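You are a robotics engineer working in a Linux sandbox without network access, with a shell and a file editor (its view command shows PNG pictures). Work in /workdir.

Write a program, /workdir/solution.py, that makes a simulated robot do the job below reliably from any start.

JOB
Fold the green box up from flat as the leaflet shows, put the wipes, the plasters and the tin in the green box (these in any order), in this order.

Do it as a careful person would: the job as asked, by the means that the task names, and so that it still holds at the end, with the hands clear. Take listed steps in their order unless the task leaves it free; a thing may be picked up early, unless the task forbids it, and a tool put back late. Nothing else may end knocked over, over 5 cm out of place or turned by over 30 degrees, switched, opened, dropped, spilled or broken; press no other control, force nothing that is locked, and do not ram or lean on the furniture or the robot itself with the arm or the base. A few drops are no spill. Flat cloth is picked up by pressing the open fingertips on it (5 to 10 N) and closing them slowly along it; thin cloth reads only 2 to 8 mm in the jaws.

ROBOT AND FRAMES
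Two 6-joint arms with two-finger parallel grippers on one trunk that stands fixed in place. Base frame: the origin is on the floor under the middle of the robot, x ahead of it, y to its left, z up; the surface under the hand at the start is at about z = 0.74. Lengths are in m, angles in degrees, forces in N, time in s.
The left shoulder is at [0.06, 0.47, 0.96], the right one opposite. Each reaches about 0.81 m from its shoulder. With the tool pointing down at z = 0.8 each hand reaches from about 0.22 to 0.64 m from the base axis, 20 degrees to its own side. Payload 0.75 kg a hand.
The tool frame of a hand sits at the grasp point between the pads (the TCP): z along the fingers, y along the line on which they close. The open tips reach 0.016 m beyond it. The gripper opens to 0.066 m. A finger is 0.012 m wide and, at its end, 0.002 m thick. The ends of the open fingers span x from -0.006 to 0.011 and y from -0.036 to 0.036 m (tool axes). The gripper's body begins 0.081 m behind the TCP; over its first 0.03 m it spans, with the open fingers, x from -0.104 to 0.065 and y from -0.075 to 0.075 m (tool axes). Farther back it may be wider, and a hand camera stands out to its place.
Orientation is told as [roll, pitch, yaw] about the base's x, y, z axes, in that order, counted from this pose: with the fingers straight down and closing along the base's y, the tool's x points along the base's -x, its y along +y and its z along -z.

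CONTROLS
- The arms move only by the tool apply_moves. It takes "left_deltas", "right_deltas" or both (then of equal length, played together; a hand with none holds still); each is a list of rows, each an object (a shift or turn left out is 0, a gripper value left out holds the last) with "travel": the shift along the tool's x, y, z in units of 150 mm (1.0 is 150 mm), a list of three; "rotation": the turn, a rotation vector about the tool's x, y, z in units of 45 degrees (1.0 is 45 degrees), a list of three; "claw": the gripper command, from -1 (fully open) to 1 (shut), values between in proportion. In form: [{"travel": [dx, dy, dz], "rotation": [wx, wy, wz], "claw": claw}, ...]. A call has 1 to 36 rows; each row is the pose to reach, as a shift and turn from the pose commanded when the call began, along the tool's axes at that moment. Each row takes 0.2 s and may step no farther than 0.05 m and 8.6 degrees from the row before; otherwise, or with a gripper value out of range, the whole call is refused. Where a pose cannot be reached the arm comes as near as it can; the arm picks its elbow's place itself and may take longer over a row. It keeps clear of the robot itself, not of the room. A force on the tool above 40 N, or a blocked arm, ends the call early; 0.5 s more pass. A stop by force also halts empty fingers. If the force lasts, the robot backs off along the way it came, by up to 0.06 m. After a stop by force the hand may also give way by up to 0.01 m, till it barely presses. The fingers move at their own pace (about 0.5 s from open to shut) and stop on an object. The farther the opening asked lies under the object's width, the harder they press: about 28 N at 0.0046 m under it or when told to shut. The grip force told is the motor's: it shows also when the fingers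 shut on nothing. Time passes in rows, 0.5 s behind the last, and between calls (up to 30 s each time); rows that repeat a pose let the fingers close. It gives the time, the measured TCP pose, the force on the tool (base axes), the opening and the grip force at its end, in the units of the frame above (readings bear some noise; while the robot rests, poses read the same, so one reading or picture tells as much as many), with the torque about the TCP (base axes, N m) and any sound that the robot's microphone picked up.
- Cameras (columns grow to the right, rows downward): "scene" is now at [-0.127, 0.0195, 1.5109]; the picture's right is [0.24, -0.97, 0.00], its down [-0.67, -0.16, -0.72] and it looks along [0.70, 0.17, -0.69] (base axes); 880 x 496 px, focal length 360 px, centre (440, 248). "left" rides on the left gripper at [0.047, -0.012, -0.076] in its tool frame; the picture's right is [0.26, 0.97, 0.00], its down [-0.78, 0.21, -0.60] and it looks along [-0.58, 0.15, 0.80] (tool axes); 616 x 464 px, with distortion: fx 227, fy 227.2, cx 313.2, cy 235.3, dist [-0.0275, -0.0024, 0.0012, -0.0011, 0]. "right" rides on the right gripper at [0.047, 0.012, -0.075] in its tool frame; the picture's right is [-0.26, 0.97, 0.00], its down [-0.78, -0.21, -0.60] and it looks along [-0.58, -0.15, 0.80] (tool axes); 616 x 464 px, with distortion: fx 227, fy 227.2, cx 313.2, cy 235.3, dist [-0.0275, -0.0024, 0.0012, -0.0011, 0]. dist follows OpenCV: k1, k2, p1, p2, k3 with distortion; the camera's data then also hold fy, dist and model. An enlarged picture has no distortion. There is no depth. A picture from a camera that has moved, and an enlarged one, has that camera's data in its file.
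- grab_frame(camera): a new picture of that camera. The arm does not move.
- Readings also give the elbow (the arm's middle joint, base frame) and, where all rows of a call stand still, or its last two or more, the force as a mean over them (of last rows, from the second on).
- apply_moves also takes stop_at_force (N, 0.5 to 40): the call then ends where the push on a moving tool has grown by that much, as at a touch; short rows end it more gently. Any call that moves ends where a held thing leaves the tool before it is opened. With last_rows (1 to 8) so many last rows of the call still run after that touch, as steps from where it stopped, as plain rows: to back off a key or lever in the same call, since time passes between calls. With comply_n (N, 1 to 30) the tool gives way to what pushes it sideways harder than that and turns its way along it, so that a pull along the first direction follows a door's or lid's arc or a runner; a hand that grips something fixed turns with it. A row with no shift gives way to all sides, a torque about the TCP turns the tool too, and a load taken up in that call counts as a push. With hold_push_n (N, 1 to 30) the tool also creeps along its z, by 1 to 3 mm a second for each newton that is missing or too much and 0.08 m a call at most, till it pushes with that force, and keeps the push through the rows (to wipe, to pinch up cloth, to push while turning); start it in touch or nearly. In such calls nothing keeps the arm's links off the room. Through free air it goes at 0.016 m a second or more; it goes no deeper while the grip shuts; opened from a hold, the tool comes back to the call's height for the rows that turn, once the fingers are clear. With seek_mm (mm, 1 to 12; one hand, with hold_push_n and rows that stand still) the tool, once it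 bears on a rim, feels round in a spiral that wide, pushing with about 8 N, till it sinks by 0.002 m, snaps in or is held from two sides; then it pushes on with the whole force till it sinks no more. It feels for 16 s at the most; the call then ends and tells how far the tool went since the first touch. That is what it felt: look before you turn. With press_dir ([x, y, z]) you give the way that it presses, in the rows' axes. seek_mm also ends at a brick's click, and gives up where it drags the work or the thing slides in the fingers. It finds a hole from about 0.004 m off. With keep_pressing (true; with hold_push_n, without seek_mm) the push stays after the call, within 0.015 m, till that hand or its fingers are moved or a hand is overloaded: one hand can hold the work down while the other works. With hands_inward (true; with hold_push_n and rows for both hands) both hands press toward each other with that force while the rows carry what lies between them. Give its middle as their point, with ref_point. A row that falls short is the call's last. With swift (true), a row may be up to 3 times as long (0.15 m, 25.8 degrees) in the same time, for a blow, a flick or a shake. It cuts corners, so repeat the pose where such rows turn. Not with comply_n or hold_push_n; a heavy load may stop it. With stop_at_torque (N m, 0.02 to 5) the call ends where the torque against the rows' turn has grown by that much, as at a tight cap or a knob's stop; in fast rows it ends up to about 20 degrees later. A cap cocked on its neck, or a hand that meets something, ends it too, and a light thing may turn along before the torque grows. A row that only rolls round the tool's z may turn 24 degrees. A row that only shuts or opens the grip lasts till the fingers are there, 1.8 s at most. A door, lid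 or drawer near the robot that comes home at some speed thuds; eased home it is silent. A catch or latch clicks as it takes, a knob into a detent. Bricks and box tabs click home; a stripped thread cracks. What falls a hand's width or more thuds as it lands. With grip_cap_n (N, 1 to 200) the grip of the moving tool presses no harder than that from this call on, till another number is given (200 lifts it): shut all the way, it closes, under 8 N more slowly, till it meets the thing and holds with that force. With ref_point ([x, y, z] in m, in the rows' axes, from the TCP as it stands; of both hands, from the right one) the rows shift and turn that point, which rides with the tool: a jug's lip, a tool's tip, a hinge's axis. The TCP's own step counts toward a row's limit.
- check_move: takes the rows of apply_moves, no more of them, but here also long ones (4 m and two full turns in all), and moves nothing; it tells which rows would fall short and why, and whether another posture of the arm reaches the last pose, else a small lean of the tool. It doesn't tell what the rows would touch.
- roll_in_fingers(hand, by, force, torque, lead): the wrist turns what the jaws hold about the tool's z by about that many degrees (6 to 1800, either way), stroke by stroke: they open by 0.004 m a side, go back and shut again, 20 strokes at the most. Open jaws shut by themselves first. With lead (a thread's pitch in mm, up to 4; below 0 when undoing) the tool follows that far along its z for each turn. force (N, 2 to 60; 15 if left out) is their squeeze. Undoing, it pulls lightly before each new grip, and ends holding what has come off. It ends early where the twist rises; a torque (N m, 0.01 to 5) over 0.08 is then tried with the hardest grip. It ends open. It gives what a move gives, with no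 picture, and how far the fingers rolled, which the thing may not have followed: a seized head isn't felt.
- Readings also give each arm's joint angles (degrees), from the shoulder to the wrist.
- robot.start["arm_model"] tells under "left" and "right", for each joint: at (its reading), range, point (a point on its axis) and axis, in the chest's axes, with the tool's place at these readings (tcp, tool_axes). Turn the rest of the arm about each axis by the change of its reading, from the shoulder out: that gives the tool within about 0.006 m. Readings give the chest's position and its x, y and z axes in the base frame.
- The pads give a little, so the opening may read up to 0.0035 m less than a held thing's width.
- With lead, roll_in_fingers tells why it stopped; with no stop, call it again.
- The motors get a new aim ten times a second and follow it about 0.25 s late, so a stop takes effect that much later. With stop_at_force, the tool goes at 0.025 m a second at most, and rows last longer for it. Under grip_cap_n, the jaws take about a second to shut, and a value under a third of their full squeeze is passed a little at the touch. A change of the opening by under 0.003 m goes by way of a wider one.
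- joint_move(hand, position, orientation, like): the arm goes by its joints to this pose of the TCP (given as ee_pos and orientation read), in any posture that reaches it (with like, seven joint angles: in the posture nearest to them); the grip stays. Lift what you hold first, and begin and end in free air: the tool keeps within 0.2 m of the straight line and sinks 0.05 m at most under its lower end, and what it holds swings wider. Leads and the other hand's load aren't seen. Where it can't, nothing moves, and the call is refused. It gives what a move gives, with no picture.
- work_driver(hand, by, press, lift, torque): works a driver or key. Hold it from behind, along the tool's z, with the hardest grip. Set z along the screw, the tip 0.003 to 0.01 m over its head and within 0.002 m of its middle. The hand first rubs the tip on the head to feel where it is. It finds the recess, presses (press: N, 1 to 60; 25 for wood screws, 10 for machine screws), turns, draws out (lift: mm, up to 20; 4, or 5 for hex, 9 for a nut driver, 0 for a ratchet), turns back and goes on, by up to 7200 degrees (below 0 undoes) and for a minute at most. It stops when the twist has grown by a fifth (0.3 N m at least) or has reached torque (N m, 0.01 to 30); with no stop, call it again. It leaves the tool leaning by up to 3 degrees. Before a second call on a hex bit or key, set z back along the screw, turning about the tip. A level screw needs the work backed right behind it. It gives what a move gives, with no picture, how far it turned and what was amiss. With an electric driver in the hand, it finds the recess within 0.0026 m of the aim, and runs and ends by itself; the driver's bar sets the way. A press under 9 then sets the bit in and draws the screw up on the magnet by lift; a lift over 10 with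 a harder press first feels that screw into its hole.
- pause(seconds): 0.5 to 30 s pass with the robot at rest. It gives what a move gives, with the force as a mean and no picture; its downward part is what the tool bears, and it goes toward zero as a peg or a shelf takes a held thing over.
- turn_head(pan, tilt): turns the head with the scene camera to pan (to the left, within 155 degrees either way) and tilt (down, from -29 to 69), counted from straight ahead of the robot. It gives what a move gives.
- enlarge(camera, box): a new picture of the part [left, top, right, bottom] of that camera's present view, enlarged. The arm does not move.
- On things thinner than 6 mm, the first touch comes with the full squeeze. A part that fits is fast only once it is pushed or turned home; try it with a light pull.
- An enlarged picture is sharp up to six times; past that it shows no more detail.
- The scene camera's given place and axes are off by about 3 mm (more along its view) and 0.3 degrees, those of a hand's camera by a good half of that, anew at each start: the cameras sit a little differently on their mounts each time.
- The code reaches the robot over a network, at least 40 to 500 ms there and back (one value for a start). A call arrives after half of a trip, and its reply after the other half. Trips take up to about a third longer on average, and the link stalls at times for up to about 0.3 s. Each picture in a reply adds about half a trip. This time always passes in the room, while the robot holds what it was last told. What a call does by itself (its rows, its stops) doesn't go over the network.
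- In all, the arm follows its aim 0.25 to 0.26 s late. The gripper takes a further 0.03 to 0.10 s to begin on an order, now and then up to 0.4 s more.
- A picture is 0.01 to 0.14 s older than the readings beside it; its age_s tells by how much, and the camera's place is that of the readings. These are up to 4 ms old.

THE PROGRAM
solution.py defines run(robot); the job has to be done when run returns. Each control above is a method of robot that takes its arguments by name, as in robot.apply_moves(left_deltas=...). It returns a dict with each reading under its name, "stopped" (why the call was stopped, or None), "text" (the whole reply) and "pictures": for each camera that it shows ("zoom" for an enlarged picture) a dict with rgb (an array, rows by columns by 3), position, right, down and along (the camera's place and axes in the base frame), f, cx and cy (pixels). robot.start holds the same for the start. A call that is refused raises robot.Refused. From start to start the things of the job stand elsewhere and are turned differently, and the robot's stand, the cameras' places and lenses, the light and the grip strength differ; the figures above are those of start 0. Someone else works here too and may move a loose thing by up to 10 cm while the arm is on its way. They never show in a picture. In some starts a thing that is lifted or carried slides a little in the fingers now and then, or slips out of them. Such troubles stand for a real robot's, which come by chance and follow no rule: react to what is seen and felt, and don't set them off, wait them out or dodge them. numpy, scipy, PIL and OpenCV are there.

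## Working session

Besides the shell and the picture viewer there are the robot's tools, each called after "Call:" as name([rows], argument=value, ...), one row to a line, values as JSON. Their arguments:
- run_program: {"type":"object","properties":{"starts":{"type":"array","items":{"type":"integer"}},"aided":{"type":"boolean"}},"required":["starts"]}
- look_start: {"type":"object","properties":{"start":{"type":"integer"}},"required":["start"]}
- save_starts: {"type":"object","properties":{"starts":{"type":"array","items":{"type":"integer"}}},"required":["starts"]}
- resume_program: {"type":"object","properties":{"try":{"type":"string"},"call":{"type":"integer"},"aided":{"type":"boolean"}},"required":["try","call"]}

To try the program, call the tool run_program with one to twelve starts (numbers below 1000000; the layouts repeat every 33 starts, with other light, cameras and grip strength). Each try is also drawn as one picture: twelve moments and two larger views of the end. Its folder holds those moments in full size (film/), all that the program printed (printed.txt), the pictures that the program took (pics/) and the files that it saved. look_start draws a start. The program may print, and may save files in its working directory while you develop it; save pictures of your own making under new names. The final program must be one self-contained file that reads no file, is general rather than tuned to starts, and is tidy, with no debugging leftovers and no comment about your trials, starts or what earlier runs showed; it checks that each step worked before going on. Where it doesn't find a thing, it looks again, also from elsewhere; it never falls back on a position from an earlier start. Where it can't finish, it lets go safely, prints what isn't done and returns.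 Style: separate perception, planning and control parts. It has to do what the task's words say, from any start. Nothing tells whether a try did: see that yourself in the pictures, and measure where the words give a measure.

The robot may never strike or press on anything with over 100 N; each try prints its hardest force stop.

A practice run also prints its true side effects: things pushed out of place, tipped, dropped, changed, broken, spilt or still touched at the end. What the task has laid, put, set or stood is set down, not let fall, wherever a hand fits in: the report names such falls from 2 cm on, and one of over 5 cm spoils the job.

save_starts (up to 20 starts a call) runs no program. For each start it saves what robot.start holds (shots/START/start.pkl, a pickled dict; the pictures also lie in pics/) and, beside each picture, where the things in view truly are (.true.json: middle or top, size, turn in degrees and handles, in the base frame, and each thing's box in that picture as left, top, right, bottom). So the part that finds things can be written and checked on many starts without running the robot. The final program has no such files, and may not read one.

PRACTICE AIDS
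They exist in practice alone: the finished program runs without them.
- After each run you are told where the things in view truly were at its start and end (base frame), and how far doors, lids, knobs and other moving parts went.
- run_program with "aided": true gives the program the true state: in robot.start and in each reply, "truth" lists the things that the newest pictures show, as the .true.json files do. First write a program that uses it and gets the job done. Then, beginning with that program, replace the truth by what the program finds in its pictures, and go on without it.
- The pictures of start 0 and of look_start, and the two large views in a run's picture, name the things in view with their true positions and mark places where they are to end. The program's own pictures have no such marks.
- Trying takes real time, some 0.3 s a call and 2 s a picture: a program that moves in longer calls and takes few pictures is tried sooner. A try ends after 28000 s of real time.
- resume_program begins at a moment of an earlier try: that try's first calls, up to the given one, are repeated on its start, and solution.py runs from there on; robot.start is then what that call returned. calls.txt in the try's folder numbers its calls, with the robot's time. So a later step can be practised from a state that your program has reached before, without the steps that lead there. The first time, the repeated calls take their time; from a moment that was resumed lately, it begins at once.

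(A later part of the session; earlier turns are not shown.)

```bash
cd /workdir; cat src/a_geo.py src/b_see.py
```

```text
"""Folds the green box up from flat and puts the wipes, the plasters and the tin into it.

GEOMETRY    the arms' kinematics and the box as a tree of hinged panels
PERCEPTION  finds the box, the goods and the free table in pictures, and calibrates the arms
PLANNING    hand poses for each fold, and places on the table where all of them are reachable
CONTROL     moves the soft arms through true poses
JOB         looks, picks the next step, does it and looks again

Lengths are in metres and angles in degrees; tables of box measures and fold keys are in millimetres.
A hand's pose is the point midway between its fingertips and the tool's axes.
"""
import re
from collections import Counter

import cv2
import numpy as np
from scipy.sparse import csr_matrix
from scipy.sparse.csgraph import dijkstra
from scipy.spatial.transform import Rotation

# ---------------------------------------------------------------------------------------------
# GEOMETRY
# ---------------------------------------------------------------------------------------------

X, Y, Z = np.eye(3)
RAD = np.pi / 180
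MM = 0.001
TABLE_Z = 0.74

R_DOWN = np.diag([-1.0, 1.0, -1.0])
HALF_TURN = np.diag([-1.0, -1.0, 1.0])
FLANGE_TO_TOOL = np.array([[0.0, 0, 1], [0, 1, 0], [-1, 0, 0]])
SHOULDER = {"left": np.array([0.06, 0.47, 0.96]), "right": np.array([0.06, -0.47, 0.96])}
SENSE = {"left": -1, "right": 1}
UPPER_ARM, FOREARM, HAND = np.array([0.06, 0.0, 0.3]), 0.3, 0.2
TIP = np.array([0.004, 0.0, 0.016])
FULL_OPEN = 0.066


def unit(v):
    return np.asarray(v, float) / np.linalg.norm(v)


def turn(vector):
    """Rotation matrix of a rotation vector."""
    return cv2.Rodrigues(np.radians(np.asarray(vector, float)))[0]


def rot(axis, angle):
    return turn(unit(axis) * angle)


def rotvec(R):
    return Rotation.from_matrix(R).as_rotvec(degrees=True)


def rpy(roll, pitch, yaw):
    return rot(Z, yaw) @ rot(Y, pitch) @ rot(X, roll) @ R_DOWN


def tool_axes(pointing, closing):
    z = unit(pointing)
    y = unit(closing - z * (closing @ z))
    return np.c_[np.cross(y, z), y, z]


def polar(radius, angle):
    return radius * np.array([np.cos(angle * RAD), np.sin(angle * RAD)])


def wrap(angle, period=360):
    return (angle + period / 2) % period - period / 2


def gap(across, up):
    """Distance from a block, given the distances beyond its side and beyond its top."""
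    return np.hypot(np.maximum(across, 0), np.maximum(up, 0)) + np.minimum(np.maximum(across, up), 0)


def chain(hand, q):
    """TCP pose for six joint angles, with each joint's axis and a point on it."""
    s, p = SENSE[hand], SHOULDER[hand]
    R, axes, points = np.eye(3), [], []
    links = (None, UPPER_ARM, FOREARM * X, None, None, HAND * X)
    for axis, angle, link in zip((s * Z, Y, Y, s * X, Y, s * X), q - np.array([0, 0, 90, 0, 0, 0]), links):
        axes.append(R @ axis)
        points.append(p)
        R = R @ turn(axis * angle)
        if link is not None:
            p = p + R @ link
    return p, R @ FLANGE_TO_TOOL, np.array(axes), np.array(points)


def posture(hand, p, R):
    """Joint angles (elbow up, wrist bent down), spare reach, wrist and elbow for any array of TCP poses."""
    s, upper = SENSE[hand], np.linalg.norm(UPPER_ARM)
    wrist = p - HAND * R[..., 2]
    x, y, z = np.moveaxis(wrist - SHOULDER[hand], -1, 0)
    out, far, yaw = np.hypot(x, y), np.sqrt(x * x + y * y + z * z), np.arctan2(y, x)
    rise = np.arctan2(z, out) + np.arccos(np.clip((upper ** 2 + far ** 2 - FOREARM ** 2) / (2 * upper * far), -1, 1))
    slope = np.arctan2(z - upper * np.sin(rise), out - upper * np.cos(rise))
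    forward = np.stack([np.cos(slope) * np.cos(yaw), np.cos(slope) * np.sin(yaw), np.sin(slope)], -1)
    side = np.stack([-np.sin(yaw), np.cos(yaw), 0 * yaw], -1)
    W = np.stack([forward, side, np.cross(forward, side)], -2) @ R @ FLANGE_TO_TOOL.T
    shoulder = np.pi / 2 - np.arctan2(UPPER_ARM[0], UPPER_ARM[2]) - rise
    q = np.stack([s * yaw, shoulder, np.pi / 2 - shoulder - slope, s * np.arctan2(W[..., 1, 0], -W[..., 2, 0]),
                  np.arccos(np.clip(W[..., 0, 0], -1, 1)), s * np.arctan2(W[..., 0, 1], W[..., 0, 2])], -1)
    return q / RAD, upper + FOREARM - far, wrist, wrist - FOREARM * forward


CARD = 0.0028
FLOOR_Z = TABLE_Z + CARD / 2
HALF_LENGTH, HALF_WIDTH, WALL = 98.3, 61.5, 58.0
SIGN = {"F": -1, "B": 1, "L": -1, "R": 1}
EARS = ("LF", "RF", "LB", "RB")


def blank_panels():
    """Panels of the blank: parent, a point on the crease, its axis, corners, and which sides are cut edges.

    F and B are the long walls; each end L and R has two ears and a flap of outer wall, top strip and inner wall.
    """
    corners = [(HALF_LENGTH * sx, HALF_WIDTH * sy) for sx, sy in ((1, -1), (1, 1), (-1, 1), (-1, -1))]
    panels = {"base": (None, (0, 0, 0), Z, corners, ())}
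    ear = [(95, 64), (149, 65), (152, 67.6), (152, 102.2), (127, 115.5), (95, 117.3)]
    for wall in "FB":
        sy = SIGN[wall]
        corners = [(x, y * sy) for x, y in ((95, HALF_WIDTH), (95, 119.5), (-95, 119.5), (-95, HALF_WIDTH))]
        panels[wall] = ("base", (0, HALF_WIDTH * sy, 0), X * sy, corners, (1,))
        for end in "LR":
            sx = SIGN[end]
            panels[end + wall] = (wall, (95 * sx, 0, 0), -Y * sx, [(x * sx, y * sy) for x, y in ear], (0, 1, 2, 3, 4))
    for end in "LR":
        sx = SIGN[end]
        for part, parent, x0, x1, y0, y1, cut in (("o", "base", HALF_LENGTH, 156.3, 63, 63, (0, 2)),
                                                  ("t", end + "o", 156.3, 163.2, 59, 58.7, (0, 2)),
                                                  ("i", end + "t", 163.2, 219.2, 58.7, 56.3, (0, 1, 2))):
            corners = [(x0 * sx, -y0), (x1 * sx, -y1), (x1 * sx, y1), (x0 * sx, y0)]
            panels[end + part] = (parent, (x0 * sx, 0, 0), -Y * sx, corners, cut)
    return {name: dict(parent=parent, pivot=np.array(pivot) * MM, axis=axis, cut=cut,
                       corners=np.c_[corners, np.zeros(len(corners))] * MM)
            for name, (parent, pivot, axis, corners, cut) in panels.items()}


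def panel_edges(panels):
    """Points along all sides (panel, point, outward direction, cut or not) and each panel's bounding lines."""
    rows, bounds = [], np.zeros((len(panels), 6, 3))
    for k, panel in enumerate(panels.values()):
        corners = panel["corners"]
        for side, (a, b) in enumerate(zip(corners, np.roll(corners, -1, 0))):
            outward = unit(np.cross(b - a, Z))
            outward *= np.sign(outward @ (a - corners.mean(0)))
            bounds[k, side] = outward[0], outward[1], -outward @ a
            count = max(1, int(np.linalg.norm(b - a) / 0.006))
            for point in a + np.outer(np.arange(count) + 0.5, b - a) / count:
                on_tab = abs(point[0]) > 0.219 and 0.020 < abs(point[1]) < 0.044
                rows.append(np.r_[k, point + outward * CARD * on_tab, outward, side in panel["cut"]])
    rows = np.array(rows)
    return rows[:, 0].astype(int), rows[:, 1:4], rows[:, 4:7], rows[:, 7] > 0, bounds


def lineage(name):
    return [name] + lineage(PANELS[name]["parent"]) if name else []


PANELS = blank_panels()
HINGES = list(PANELS)[1:]
MOVES_WITH = np.array([[hinge in lineage(name) for hinge in HINGES] for name in PANELS])
EDGE_PANEL, EDGE_POINT, EDGE_OUTWARD, EDGE_CUT, PANEL_BOUNDS = panel_edges(PANELS)


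class Box:
    """The box on the table, from its state: x, y, yaw and the angles of its creases."""

    def __init__(self, state):
        self.state = np.array(state, float)
        self.p, self.yaw, self.R = np.r_[self.state[:2], FLOOR_Z], self.state[2], rot(Z, self.state[2])
        self.angle = dict(zip(HINGES, self.state[3:]))
        self.frames = {"base": (self.p, self.R)}
        for name in HINGES:
            panel = PANELS[name]
            (p, R), fold = self.frames[panel["parent"]], turn(panel["axis"] * self.angle[name])
            self.frames[name] = p + R @ (panel["pivot"] - fold @ panel["pivot"]), R @ fold
        self.origins, self.axes = (np.array(part) for part in zip(*self.frames.values()))

    def point(self, panel, local):
        p, R = self.frames[panel]
        return np.asarray(local) @ R.T + p

    def place(self, panels, local):
        return self.origins[panels] + np.einsum("nij,nj->ni", self.axes[panels], local)

    def folded(self, **angles):
        return Box(np.r_[self.state[:3], [angles.get(name, self.angle[name]) for name in HINGES]])

    def moved(self, spot):
        return Box(np.r_[spot, self.state[3:]])

    def first_hit(self, eye, points):
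        """Where the ray from the eye through each point meets a panel, as a share of the way to the point."""
        start = np.einsum("pji,pj->pi", self.axes, eye - self.origins)[:, None]
        way = (points - eye) @ self.axes
        share = -start[..., 2] / (way[..., 2] + 1e-12)
        hit = start + way * share[..., None]
        hit[..., 2] = 1
        inside = (hit @ PANEL_BOUNDS.transpose(0, 2, 1)).max(2) <= 0
        return np.where(inside & (share > 0), share, np.inf).min(0)

    def room_inside(self, P):
        """How far within the walls of the finished box the points lie, seen from above."""
        x, y, _ = np.moveaxis(np.abs((P - self.p) @ self.R), -1, 0)
        return np.minimum(0.089 - x, 0.060 - y)

    def distance(self, P):
        """Distance from the ring of walls of the finished box."""
        return gap(np.abs(self.room_inside(P) + 0.005) - 0.005, P[..., 2] - FLOOR_Z - WALL * MM)


GOODS = {"tin": (50, 50, 28), "plasters": (70, 42, 24), "wipes": (86, 46, 30)}
LABEL_RADIUS = 0.021
CIRCLE = np.c_[polar(1, np.arange(0, 360, 7.5)).T, np.zeros(48)]
CUBE_EDGES = np.array([np.roll([t, a, b], axis) for axis in range(3) for a in (-1, 1) for b in (-1, 1)
                       for t in np.linspace(-0.85, 0.85, 8)])


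class Thing:
    """One of the goods at a pose; at rest its z is up, and the jaws take it across its y."""

    def __init__(self, name, size, p, R):
        self.name, self.size, self.p, self.R, self.round = name, size, p, R, name == "tin"
        self.yaw, self.tilt = np.arctan2(R[1, 0], R[0, 0]) / RAD, np.arccos(min(R[2, 2], 1)) / RAD
        self.bottom, self.top = p[2] - size[2] / 2, p[2] + size[2] / 2

    def placed(self, p, R):
        return Thing(self.name, self.size, p, R)

    def carried(self, before, after):
        """The thing after a frame (position, axes) that it rides with has moved."""
        change = after[1] @ before[1].T
        return self.placed(after[0] + change @ (self.p - before[0]), change @ self.R)

    def edges(self):
        return self.p + (np.r_[CIRCLE + Z, CIRCLE - Z] if self.round else CUBE_EDGES) * self.size / 2 @ self.R.T

    def outline(self, eye):
        """Points where its colour ends, as seen from the eye: round the tin's label, or round a whole packet."""
        if self.round:
            return self.p + (CIRCLE * LABEL_RADIUS + Z * self.size[2] / 2) @ self.R.T
        facing = (np.abs(CUBE_EDGES) == 1) & (CUBE_EDGES * ((eye - self.p) @ self.R) > self.size / 2)
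        return self.edges()[facing.sum(1) == 1]

    def distance(self, P):
        local = np.abs((P - self.p) @ self.R)
        x, y, z = np.moveaxis(local - self.size / 2, -1, 0)
        return gap(np.linalg.norm(local[..., :2], axis=-1) - self.size[0] / 2 if self.round else gap(x, y), z)


# ---------------------------------------------------------------------------------------------
# PERCEPTION
# ---------------------------------------------------------------------------------------------

class Picture:
    """A white-balanced camera picture with its lens; the belief corrects its place (p, R)."""

    def __init__(self, data, source, reading=None):
        self.source, self.reading = source, reading
        self.told_p = np.array(data["position"], float)
        self.told_R = Rotation.from_matrix(np.array([data["right"], data["down"], data["along"]]).T).as_matrix()
        self.p, self.R = self.told_p, self.told_R
        self.f = np.array([data["f"], data.get("fy", data["f"])])
        self.c = np.array([data["cx"], data["cy"]]) - 0.5
        self.k = np.array(data.get("dist", np.zeros(5)), float)
        image = cv2.GaussianBlur(data["rgb"].astype(np.float32), (0, 0), 0.6)
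        pixels = image[::4, ::4].reshape(-1, 3)
        darkest = pixels.min(1)
        pale = pixels[(darkest > 0.7 * pixels.max(1)) & (darkest > 0.6 * np.percentile(darkest, 97))]
        white = np.median(pale, 0) if len(pale) > 100 else np.full(3, 170.0)
        self.colour = (image / white).astype(np.float32)

    def project(self, P):
        Q = (P - self.p) @ self.R
        z = np.maximum(Q[..., 2], 0.01)
        x, y, k = Q[..., 0] / z, Q[..., 1] / z, self.k
        r2 = np.minimum(x * x + y * y, 4.0)
        gain = 1 + k[0] * r2 + k[1] * r2 * r2
        return np.stack([x * gain + 2 * k[2] * x * y + k[3] * (r2 + 2 * x * x),
                         y * gain + k[2] * (r2 + 2 * y * y) + 2 * k[3] * x * y], -1) * self.f + self.c

    def shows(self, P, margin=5):
        Q, uv = (P - self.p) @ self.R, self.project(P)
        size = np.array(self.colour.shape[1::-1])
        return ((Q[..., 2] > 0.015) & (np.hypot(Q[..., 0], Q[..., 1]) < 1.8 * Q[..., 2])
                & ((uv > margin) & (uv < size - 1 - margin)).all(-1))

    def sample(self, uv):
        return cv2.remap(self.colour, uv.astype(np.float32), None, cv2.INTER_LINEAR)


def is_card(colour):
    r, g, b = np.moveaxis(colour, -1, 0)
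    return (g - r > 0.11 * (g + r + 0.1)) & (g > b)


def is_cut_edge(colour):
    r, g, b = np.moveaxis(colour, -1, 0)
    return (r - b > 0.1 * (r + b + 0.1)) & ~is_card(colour)


def is_robot(colour, brightest=0.36):
    return (colour.mean(-1) < brightest) & ~is_card(colour) & ~is_cut_edge(colour)


def visible_edges(box, pic):
    """Where the picture should show green card end, at a brown cut edge or against the table.

    Returns panel, point in the blank, pixel, outward normal and a short step along the edge for each place.
    """
    axes = box.axes[EDGE_PANEL]
    facing = np.sign(((pic.p - box.origins) * box.axes[..., 2]).sum(1))[EDGE_PANEL, None]
    local = EDGE_POINT + Z * facing * CARD / 2
    P, outward = box.place(EDGE_PANEL, local), np.einsum("nij,nj->ni", axes, EDGE_OUTWARD)
    uv = pic.project(P)
    along = pic.project(P + np.cross(outward, axes[..., 2]) * 0.002) - uv
    normal = along[:, ::-1] * [1, -1] / (np.linalg.norm(along, axis=1, keepdims=True) + 1e-9)
    normal *= np.sign(((pic.project(P + outward * MM) - uv) * normal).sum(1, keepdims=True))
    band = ((pic.project(P - axes[..., 2] * facing * CARD) - uv) * normal).sum(1)
    pixel = normal @ pic.R[:, :2].T * ((P - pic.p) @ pic.R[:, 2:]) / pic.f[0]
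    probes = np.r_[P, P - 4 * pixel, P + 4 * pixel, P + outward * 0.005]
    here, inside, outside, beyond = box.first_hit(pic.p, probes).reshape(4, -1)
    banded = EDGE_CUT & (band > 1.5) & ((beyond - 1) * np.linalg.norm(P - pic.p, axis=1) > 0.01)
    keep = pic.shows(P) & (here > 0.999) & np.isfinite(inside) & (banded | np.isinf(outside))
    keep &= np.linalg.norm(along, axis=1) > 0.5
    return EDGE_PANEL[keep], local[keep], uv[keep], normal[keep], along[keep]


def find_edges(pic, uv, normal, along, reach):
    """Offset along each normal of the nearest end of green card; whether found; whether the robot is in the way."""
    offsets = np.arange(-reach - 4, reach + 5)
    line = uv[:, None] + normal[:, None] * offsets[:, None]
    colour = sum(pic.sample(line + along[:, None] * k) for k in (-1, 0, 1)) / 3
    green, light, card = colour[..., 1] - colour[..., 0], colour.mean(-1), is_card(colour)
    ground = is_cut_edge(colour) | ~card & (light > 0.3)

    def at(values, k):
        return values[:, 4 + k:len(offsets) - 4 + k]

    before, step, after = (at(green, k - 1) - at(green, k + 1) for k in (-1, 0, 1))
    good = (step >= after) & (step > before) & (step > 0.3 * at(green, -2))
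    good &= (at(card, -2) | at(card, -3)) & at(card, -4) & (at(ground, 1) | at(ground, 2) | at(ground, 3))
    rows, best = np.arange(len(uv)), np.where(good, np.abs(offsets[4:-4]), 1e3).argmin(1)
    a, b, c = before[rows, best], step[rows, best], after[rows, best]
    offset = offsets[4 + best] + np.clip(0.5 * (a - c) / np.minimum(a - 2 * b + c, -1e-6), -1, 1)
    return offset, good[rows, best], is_robot(colour[:, [reach, reach + 8]], 0.62).any(1)


def evidence(box, pics, tolerance=3):
    """For each panel, how many of its edge points the pictures confirm and how many they deny."""
    counts = np.zeros((2, len(PANELS)))
    for pic in pics:
        panels, local, uv, normal, along = visible_edges(box, pic)
        if len(panels):
            offset, found, covered = find_edges(pic, uv, normal, along, tolerance)
            covered |= np.linalg.norm(box.place(panels, local) - pic.p, axis=1) < 0.09
            counts[0] += np.bincount(panels, found * (1 - 0.5 * (offset / (tolerance + 1)) ** 2), len(PANELS))
            counts[1] += np.bincount(panels, ~found & ~covered, len(PANELS))
    return counts


BOX = slice(0, 15)
ARM = {"left": slice(15, 27), "right": slice(27, 39)}
MOUNT = {"left": slice(39, 45), "right": slice(45, 51), "scene": slice(51, 57)}
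ARM_SPREAD = np.array([0.5, 0.6, 0.6, 2.5, 2.5, 2.5] + [0.006] * 3 + [0.3] * 3)
ARM_DRIFT = np.array([0.02, 0.02, 0.02, 0.08, 0.08, 0.08] + [0.0002] * 3 + [0.0] * 3)
MOUNT_SPREAD = np.array([0.002] * 3 + [0.25] * 3)
SCENE_SPREAD = np.array([0.003, 0.003, 0.006, 0.3, 0.3, 0.3])
HAND_JITTER = np.array([0.0005] * 3 + [0.12] * 3)
SCENE_JITTER = np.array([0.0003] * 3 + [0.02] * 3)


class Belief:
    """One Gaussian estimate of the box, of the errors in the arms' readings and of the cameras' mounts."""

    def __init__(self):
        spread = np.r_[np.ones(15), ARM_SPREAD, ARM_SPREAD, MOUNT_SPREAD, MOUNT_SPREAD, SCENE_SPREAD]
        self.x, self.C = np.zeros(len(spread)), np.diag(spread ** 2)

    @property
    def box(self):
        return Box(self.x[BOX])

    def copy(self):
        twin = Belief()
        twin.x, twin.C = self.x.copy(), self.C.copy()
        return twin

    def assume(self, index, value, spread):
        self.x[index] = value
        self.C[index, :] = 0
        self.C[:, index] = 0
        self.C[index, index] = np.square(spread)

    def expect(self, spread, **angles):
        for name, angle in angles.items():
            self.assume(3 + HINGES.index(name), angle, spread)

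    def loosen(self, part, spread):
        self.C[part, part] += np.diag(np.square(spread))

    def true_tool(self, hand, reading, x=None):
        """True TCP pose for a reading (position, axes, joints), with the joints' axes and places."""
        error, (p, R, q) = (self.x if x is None else x)[ARM[hand]], reading
        p0, R0 = chain(hand, q)[:2]
        p1, R1, axes, points = chain(hand, q + error[:6])
        tilt, shoulder = turn(error[9:]), SHOULDER[hand]
        return shoulder + error[6:9] + tilt @ (p1 + p - p0 - shoulder), tilt @ R1 @ R0.T @ R, axes, points + error[6:9]

    def as_read(self, hand, p, R):
        """The joint angles that the arm reads when its TCP truly has this pose; spare reach, wrist and elbow."""
        error, shoulder = self.x[ARM[hand]], SHOULDER[hand]
        tilt = turn(error[9:])
        q, *rest = posture(hand, shoulder + (p - shoulder - error[6:9]) @ tilt, tilt.T @ R)
        return wrap(q - error[:6]), *rest

    def locate(self, pic, x=None, jitter=0.0):
        """Sets the picture's true place; returns the motions (column, axis, pivot, shift) that it depends on."""
        x = self.x if x is None else x
        p, R, motions, none = pic.told_p, pic.told_R, [], np.zeros(3)
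        if pic.source != "scene":
            tool_p, tool_R, axes, points = self.true_tool(pic.source, pic.reading, x)
            change, first = tool_R @ pic.reading[1].T, ARM[pic.source].start
            p, R = tool_p + change @ (p - pic.reading[0]), change @ R
            motions += [(first + i, axes[i], points[i], none) for i in range(6)]
            motions += [(first + 6 + i, none, none, axis) for i, axis in enumerate((X, Y, Z))]
            motions += [(first + 9 + i, axis, points[0], none) for i, axis in enumerate((X, Y, Z))]
        mount, first = x[MOUNT[pic.source]] + jitter, MOUNT[pic.source].start
        pic.p, pic.R = p + R @ mount[:3], R @ turn(mount[3:])
        motions += [(first + i, none, none, R[:, i]) for i in range(3)]
        return motions + [(first + 3 + i, R[:, i], pic.p, none) for i in range(3)]

    def linearise(self, pic, x, jitter, panels, local, normal):
        """Projected model points and the derivatives of their offsets along the normals."""
        box, motions = Box(x[BOX]), self.locate(pic, x, jitter)
        P = box.place(panels, local)
        uv = pic.project(P)
        slope = np.stack([((pic.project(P + axis * 1e-5) - uv) * normal).sum(1) / 1e-5 for axis in (X, Y, Z)], 1)
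        moment, J = np.cross(P, slope), np.zeros((len(P), len(x)))

        def rate(axis, pivot):
            return (moment @ axis + slope @ np.cross(pivot, axis)) * RAD

        J[:, :2], J[:, 2] = slope[:, :2], rate(Z, box.p)
        for i, name in enumerate(HINGES):
            axis, pivot = box.frames[name][1] @ PANELS[name]["axis"], box.point(name, PANELS[name]["pivot"])
            J[:, 3 + i] = MOVES_WITH[panels, i] * rate(axis, pivot)
        for column, axis, pivot, shift in motions:
            J[:, column] = -rate(axis, pivot) - slope @ shift
        return uv, J

    def fitted(self, pics, reaches):
        """A new belief whose model lies on the pictures' edges, searched within shrinking reaches (pixels)."""
        n = len(self.x)
        jitter = np.concatenate([SCENE_JITTER if pic.source == "scene" else HAND_JITTER for pic in pics])
        own = [slice(n + 6 * i, n + 6 * i + 6) for i in range(len(pics))]
        C = np.diag(np.r_[np.zeros(n), jitter] ** 2)
        C[:n, :n] = self.C
        prior, known = np.r_[self.x, 0 * jitter], np.linalg.inv(C)
        state = prior.copy()
        for reach in reaches:
            matches = []
            for pic, part in zip(pics, own):
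                self.locate(pic, state[:n], state[part])
                panels, local, uv, normal, along = visible_edges(Box(state[BOX]), pic)
                if len(panels):
                    offset, found, _ = find_edges(pic, uv, normal, along, reach)
                    target = uv + normal * offset[:, None]
                    matches.append((pic, part, panels[found], local[found], target[found], normal[found]))
            for _ in range(2):
                H, gradient = known.copy(), known @ (state - prior)
                for pic, part, panels, local, target, normal in matches:
                    uv, J = self.linearise(pic, state[:n], state[part], panels, local, normal)
                    J = np.c_[J, np.zeros((len(J), len(jitter)))]
                    J[:, part] = J[:, MOUNT[pic.source]]
                    miss = ((uv - target) * normal).sum(1)
                    weight = 0.35 / (max(1.0, reach / 4) ** 2 + miss ** 2)
                    H, gradient = H + J.T @ (J * weight[:, None]), gradient + J.T @ (weight * miss)
                state = state - np.linalg.solve(H, gradient)
        result = Belief()
        result.x, result.C = state[:n], np.linalg.inv(H)[:n, :n]
        for pic, part in zip(pics, own):
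            result.locate(pic, jitter=state[part])
        return result
```

```bash
cd /workdir; cat src/c_find.py src/d_goods.py; cat ed.py build.py pr.sh lk.py off.py th.py
```

```text
CELL = 0.005
GRID = np.stack(np.meshgrid(np.arange(-0.1, 1.0, CELL), np.arange(-0.7, 0.9, CELL), [TABLE_Z], indexing="ij"), -1)[:, :, 0]
DECK_SHADOW = 0.2


def cell_of(P):
    return (P[..., :2] - GRID[0, 0, :2]) / CELL


def morph(mask, operation, radius):
    size = 2 * round(radius / CELL) + 1
    disc = cv2.getStructuringElement(cv2.MORPH_ELLIPSE, (size, size))
    return cv2.morphologyEx(mask.astype(np.uint8), operation, disc) > 0


def distance_to(mask):
    """Distance of each cell from the mask, negative inside it."""
    outside, inside = (cv2.distanceTransform(m.astype(np.uint8), cv2.DIST_L2, 5) for m in (~mask, mask))
    return np.clip((outside - inside) * CELL, -1, 1)


def from_above(pic):
    """The picture laid onto the table's plane, and which cells it shows."""
    return pic.sample(pic.project(GRID)), pic.shows(GRID) & (GRID[..., 0] > DECK_SHADOW)


def silhouette(box, pic):
    """The cells of the table's plane that the box covers in the picture."""
    mask = np.zeros(GRID.shape[:2], np.uint8)
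    for name, panel in PANELS.items():
        ray = box.point(name, panel["corners"]) - pic.p
        cells = cell_of(pic.p + ray * (TABLE_Z - pic.p[2]) / ray[:, 2:])
        cv2.fillConvexPoly(mask, np.round(cells[:, ::-1] * 16).astype(np.int32), 1, shift=4)
    return morph(mask, cv2.MORPH_CLOSE, CELL)


def search_box(box, pic, turns, within):
    """The place (x, y, yaw) near the box's own where its shape best covers the green in the picture."""
    colour, shown = from_above(pic)
    green = np.where(is_card(colour), 1.0, np.where(is_robot(colour), 0.0, -1.0)) * shown
    half = round(0.26 / CELL)
    green = np.pad(green, half).astype(np.float32)
    i, j = np.round(cell_of(box.p)).astype(int)
    near, found = np.linalg.norm(GRID - box.p, axis=-1) < within, []
    for yaw in box.yaw + turns:
        shape = silhouette(box.moved([*GRID[i, j, :2], yaw]), pic)
        template = np.pad(2.0 * shape - morph(shape, cv2.MORPH_DILATE, 0.015), half)
        template = template[i:i + 2 * half + 1, j:j + 2 * half + 1].astype(np.float32)
        score = np.where(near, cv2.matchTemplate(green, template, cv2.TM_CCORR), -np.inf)
        found.append((score.max(), *GRID.reshape(-1, 3)[score.argmax(), :2], yaw))
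    return np.array(max(found)[1:])


def refold(box, pics, part):
    """The box with the crease angles of one wall, ear or end flap that agree best with the pictures."""
    moving = MOVES_WITH[:, HINGES.index(part + "o" if part in ("L", "R") else part)]

    def rating(shape):
        confirmed, denied = evidence(shape, pics, 6)
        return confirmed.sum() - denied.sum() if shape is box or confirmed[moving].sum() > 5 else -np.inf

    def best(shapes):
        return max([box] + [box.folded(**shape) for shape in shapes], key=rating)

    if part not in ("L", "R"):
        return best({part: angle} for angle in range(-4, 112, 4))
    outer, strip, inner = (part + panel for panel in "oti")
    bends = {0, 180, round(box.angle[strip] + box.angle[inner])}
    box = best({outer: angle, strip: bend / 2, inner: bend / 2} for angle in range(-2, 95, 4) for bend in bends)
    return best({strip: bend / 2, inner: bend / 2} for bend in range(0, 185, 6))


class Sighting:
    """A belief fitted to pictures, with how well they bear it out."""

    def __init__(self, prior, pics, reaches):
        self.belief = prior.fitted(pics, reaches)
        self.box = self.belief.box
        confirmed, denied = evidence(self.box, pics)
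        self.confirmed, self.score = confirmed.sum(), confirmed.sum() - denied.sum()
        self.doubt = (denied.sum() + 10) / (confirmed.sum() + 1)
        wrong = [name for name, yes, no in zip(HINGES, confirmed[1:], denied[1:]) if no > 3 + 0.4 * yes]
        self.wrong = {name[0] if name[-1] in "oti" else name for name in wrong}


def sight_box(prior, pics, changed=(), reaches=(16, 10, 6, 4, 3)):
    """Fits the belief to the pictures, and tries other angles for the parts that may have changed."""
    best, parts = Sighting(prior, pics, reaches), set(changed)
    for _ in range(2):
        box, start = best.box, prior.copy()
        for part in sorted(parts, key=lambda name: (name not in ("F", "B"), name)):
            box = refold(box, pics, part)
        angles = {name: box.angle[name] for name in HINGES if abs(box.angle[name] - best.box.angle[name]) > 3}
        if not angles:
            break
        if prior.C[0, 0] > 0.003 ** 2:
            start.x[:3] = best.box.state[:3]
        start.expect(5, **angles)
        trial = Sighting(start, pics, reaches[-4:])
        if trial.score < best.score + 4 or trial.confirmed < best.confirmed + 2:
            break
        best, prior, parts = trial, start, trial.wrong & parts
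    return best


class TableMap:
    """Distances on the table's plane: to low things, to tall things, and to the end of the free table top."""

    def __init__(self, pic, box):
        colour, shown = from_above(pic)
        light, covered = colour.mean(-1), morph(silhouette(box, pic), cv2.MORPH_DILATE, 0.015)
        tint = np.ptp(colour, axis=-1) / (light + 0.05)
        pale = shown & (tint < 0.2) & ~is_robot(colour)
        contrast = np.abs(light - cv2.GaussianBlur(light, (0, 0), 1.2)) / (light + 0.01)
        plain = morph(pale & (contrast < 0.025) | covered, cv2.MORPH_OPEN, 0.03)
        labels = cv2.connectedComponents(plain.astype(np.uint8), connectivity=4)[1]
        table = labels == labels[tuple(np.round(cell_of(box.p)).astype(int))]
        table = morph(table, cv2.MORPH_DILATE, 0.01) & (pale | covered)
        red, green, blue = np.moveaxis(colour, -1, 0)
        coloured = shown & ~is_robot(colour) & ((red > 1.2 * green) | (blue > 1.3 * red) | (tint > 0.7))
        low = morph(morph(coloured & ~covered, cv2.MORPH_CLOSE, 0.01), cv2.MORPH_OPEN, 0.01)
        printed = morph((pale | shown & is_card(colour)) & ~table & ~low, cv2.MORPH_CLOSE, 0.01)
        patches = cv2.connectedComponents(morph(printed, cv2.MORPH_OPEN, 0.03).astype(np.uint8))[1]
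        inner = np.where(morph(patches > 0, cv2.MORPH_ERODE, 0.02), patches, 0)
        marks = np.bincount(inner.ravel(), ((contrast > 0.06) & (light > 0.55)).ravel(), patches.max() + 1)
        tall = (patches > 0) & (marks[patches] * CELL ** 2 > 0.003)
        self.to_low, self.to_tall, self.to_rim = distance_to(low), distance_to(tall), distance_to(~table)


RESTING_Z = TABLE_Z + 0.004
AT_REST = np.array([0.02, 0.02, 0.003, 1.5, 1.5, 30])
ANYHOW = np.array([0.02, 0.02, 0.008, 10, 10, 30])
IN_HAND = np.array([0.008, 0.002, 0.008, 2, 10, 3])


def has_colour_of(name, colour, shaded=False):
    """Yellow, red or blue; shaded takes in the paler and browner tints of a packet's glare and sides."""
    r, g, b = np.moveaxis(colour, -1, 0) + 0.02
    if name == "wipes":
        glare = shaded & (g - b > 0.15 * r) & (g > 0.95 * r) & (r > 0.85)
        return (g < 1.1 * r) & ((g - b > 0.39 * r) & (g > 0.72 * r) | glare)
    if name == "plasters":
        return (g < 0.62 * r) & (shaded | (g - b < 0.17 * r))
    return (b > 1.3 * r) & (b > g)


def likely_places(name, pic):
    """The places within reach where a small patch of a thing's colour stands out, the clearest first."""
    plane = GRID + Z * 0.03
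    mask = (has_colour_of(name, pic.sample(pic.project(plane))) & pic.shows(plane)).astype(np.float32)
    score = cv2.GaussianBlur(mask, (0, 0), 2.5) - cv2.GaussianBlur(mask, (0, 0), 7)
    near = np.min([np.linalg.norm(plane - shoulder, axis=-1) for shoulder in SHOULDER.values()], 0) < 0.85
    peaks = near & (score > 0.06) & (score == cv2.dilate(score, np.ones((9, 9))))
    return plane[peaks][np.argsort(-score[peaks])][:4]


class Patches:
    """The patches of one thing's colour in a picture, as distances from their rims in pixels."""

    def __init__(self, name, pic):
        mask = cv2.medianBlur(has_colour_of(name, pic.colour, True).astype(np.uint8), 3)
        mask = cv2.morphologyEx(mask, cv2.MORPH_CLOSE, np.ones((3, 3)))
        cv2.drawContours(mask, cv2.findContours(mask, cv2.RETR_EXTERNAL, cv2.CHAIN_APPROX_SIMPLE)[0], -1, 1, -1)
        outside, inside = (np.maximum(cv2.distanceTransform(m, cv2.DIST_L2, 5) - 0.5, 0) for m in (1 - mask, mask))
        self.pic, self.field = pic, cv2.GaussianBlur(np.clip(outside - inside, -200, 200), (0, 0), 1)
        cover = np.any([is_robot(pic.colour, 0.3)] + [has_colour_of(other, pic.colour) for other in GOODS], 0)
        self.cover = cv2.dilate((cover & (mask == 0)).astype(np.uint8), np.ones((3, 3)))

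    def misses(self, P):
        """How far off a patch's rim each point is seen, in metres at its own distance."""
        uv = self.pic.project(P).astype(np.float32)
        pixels = cv2.remap(self.field, uv[None], None, cv2.INTER_LINEAR, borderMode=cv2.BORDER_REPLICATE)[0]
        return pixels * ((P - self.pic.p) @ self.pic.R[:, 2]) / self.pic.f[0]

    def in_view(self, P, box):
        cover = cv2.remap(self.cover, self.pic.project(P)[None].astype(np.float32), None, cv2.INTER_NEAREST)[0]
        return self.pic.shows(P) & (box.first_hit(self.pic.p, P) > 0.995) & (cover == 0)


def fit_thing(guess, spread, views, box):
    """The pose near a guess whose outline lies best on the patches, and how well they bear it out (up to 1)."""
    thing, change, known = guess, np.zeros(6), np.diag(spread ** -2.0)
    for scale in np.array([10, 10, 6, 6, 3, 3, 2, 1.5, 1.2, 1.2]) * MM:
        H, gradient, confirmed, seen, total = known.copy(), known @ change, 0, 0, 0
        for view in views:
            P = thing.outline(view.pic.p)
            visible, miss = view.in_view(P, box), view.misses(P)
            slope = np.stack([view.misses(P + axis * MM) - view.misses(P - axis * MM) for axis in guess.R.T], 1) / (2 * MM)
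            J = np.c_[slope, np.cross((P - thing.p) @ guess.R, slope) * RAD]
            weight = 0.3 * visible * scale ** 2 / (scale ** 2 + miss ** 2) ** 2
            H, gradient = H + J.T @ (J * weight[:, None]), gradient + J.T @ (weight * miss)
            confirmed, seen, total = confirmed + (visible & (np.abs(miss) < 0.002)).sum(), seen + visible.sum(), total + len(P)
        change = change - np.linalg.solve(H, gradient)
        thing = guess.placed(guess.p + guess.R @ change[:3], guess.R @ turn(change[3:]))
    return thing, confirmed / max(seen, total / 2, 1)


def sight_thing(name, place, pic, box):
    """The thing that rests about at a place, on whichever face and turned however, and how sure that is."""
    views, fits = [Patches(name, pic)], []
    for doubt, order in enumerate(([0, 1, 2], [0, 2, 1], [1, 2, 0])[:1 if name == "tin" else 3]):
        size = np.array(GOODS[name])[order] * MM
        for yaw in range(0, 180, 180 if name == "tin" else 45):
            guess = Thing(name, size, np.r_[place[:2], RESTING_Z + size[2] / 2], rot(Z, yaw))
            fits.append(fit_thing(guess, AT_REST, views, box))
            fits[-1] = fits[-1][0], fits[-1][1] - 0.1 * doubt
    return max(fits, key=lambda fit: fit[1])
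def sub(f,a,b,n=1):
    f='/workdir/'+f; s=open(f).read(); assert s.count(a)>=1,(f,a); open(f,'w').write(s.replace(a,b,n))
def fn(f,start,new,end=None):
    """replace from `start` up to the next def at the same indent (or `end`)"""
    import re
    f='/workdir/'+f; s=open(f).read(); i=s.index(start); ind=len(start)-len(start.lstrip())
    if end: j=s.index(end,i+1)
    else:
        m=re.compile(r'\n\n+(?= {0,%d}\S)'%ind).search(s,i)
        j=m.start()+1 if m else len(s)
    open(f,'w').write(s[:i]+new+s[j:])
import glob,sys
code=''.join(open(f).read() for f in sorted(glob.glob('/workdir/src/[a-z]_*.py')))
open('/workdir/sol.py','w').write(code)
if 'final' in sys.argv: open('/workdir/solution.py','w').write(code)
#!/bin/bash
d=$(ls -d /workdir/runs/* | tail -1); cut -c1-${1:-220} $d/printed.txt | head -${2:-1000}
"""replay saved looks: lk.py show run call... | lk.py all run..."""
from dv import *
def load_look(f):
    d=pickle.load(open(f,'rb')); pics=[]
    for data,src,rd in d['pics']:
        data=dict(data,rgb=cv2.imdecode(data['rgb'],1)); p=Picture(data,src,rd); p.data=data; pics.append(p)
    return d,pics
def rdir(r): return glob.glob('/workdir/runs/%s*'%r)[0]
if __name__=='__main__':
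  if sys.argv[1]=='show':
    ims=[];labs=[]
    for a in sys.argv[2:]:
        r,c=a.split(':'); d,pics=load_look(rdir(r)+'/looks/%s.pkl'%c); s=sight_box(d['prior'],pics,d['changed'],d['reaches'] or (16,10,6,4,3))
        print(a,'s%.0f d%.2f'%(s.score,s.doubt),s.wrong,errors(s.box,d['T']))
        for p in pics: s.belief.locate(p); ims.append(draw(p,s.box)); labs.append(a)
    cv2.imwrite('v/a.png',tile(ims,4 if len(ims)>4 else 2,0.75 if len(ims)>4 else 1,labs))
  else:
    for r in sys.argv[2:]:
        out=[]
        for f in sorted(glob.glob(rdir(r)+'/looks/*.pkl'),key=lambda f:int(os.path.basename(f)[:-4])):
            d,pics=load_look(f); pr=d['prior']; t=true_box(d['T']); 
            if abs(wrap(pr.x[2]-t.yaw))>90:
                sw=str.maketrans('FBLR','BFRL'); t=Box(np.r_[t.state[:2],t.yaw+180,[t.angle[h.translate(sw)] for h in HINGES]])
            for k,h in enumerate(HINGES):
                if abs(pr.x[3+k]-t.angle[h])>12 and h not in d['changed'] and h[0] not in d['changed']: pr.x[3+k]=t.angle[h]
            s=sight_box(pr,pics,d['changed'],d['reaches'] or (16,10,6,4,3)); e=errors(s.box,d['T']).split()[4:]
            out.append('%s:%.2f%s'%(os.path.basename(f)[:-4],s.doubt,'['+' '.join(e)+']' if e else ''))
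        print(r,' '.join(out))
"""offline job from a saved state"""
import pickle
from sol import *
class Fake:
    class Refused(Exception): pass
    def __init__(s,r): s.start=r
    def __getattr__(s,n): return lambda **k:dict(s.start,stopped=None)
def load(run,call):
    d=pickle.load(open('/workdir/runs/%s/st/%d.pkl'%(run,call),'rb')); job=Job(Fake(d['readings'])); g=job.rig
    g.belief=d['belief']; job.__dict__.update(d['job']); job.planner=Planner(g,d['table'])
    for h,a in d['arms'].items(): g.arms[h].__dict__.update(a)
    return job
"""replay saved thing looks"""
from dv import *
from t3 import drawt,terr
def load_thing(f):
    d=pickle.load(open(f,'rb')); data,src,p,R=d['pic']; pic=Picture(dict(data,rgb=cv2.imdecode(data['rgb'],1)),src); pic.p,pic.R=p,R; return d,pic
def redo(d,pic):
    n=d['result'][0].name
    return sight_thing(n,d['place'],pic,d['box']) if 'place' in d else fit_thing(d['guess'],d['spread'],[Patches(n,pic)],d['box'])
if __name__=='__main__':
    ims=[];labs=[]
    for a in sys.argv[1:]:
        r,c=a.split(':'); d,pic=load_thing(glob.glob('/workdir/runs/%s*'%r)[0]+'/things/%s.pkl'%c); th,s=redo(d,pic)
        print(a,th.name,'%.2f'%s,terr(th,d['T'])); dist=np.linalg.norm(th.p-pic.p); half=int(min(200,max(50,0.065/dist*pic.f[0]))); k=max(1,round(190/half))
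        im=drawt(pic,th,d['box'],half,k); ims.append(cv2.resize(im,(380,380))); labs.append(a)
    cv2.imwrite('v/a.png',tile(ims,4,1,labs))
```

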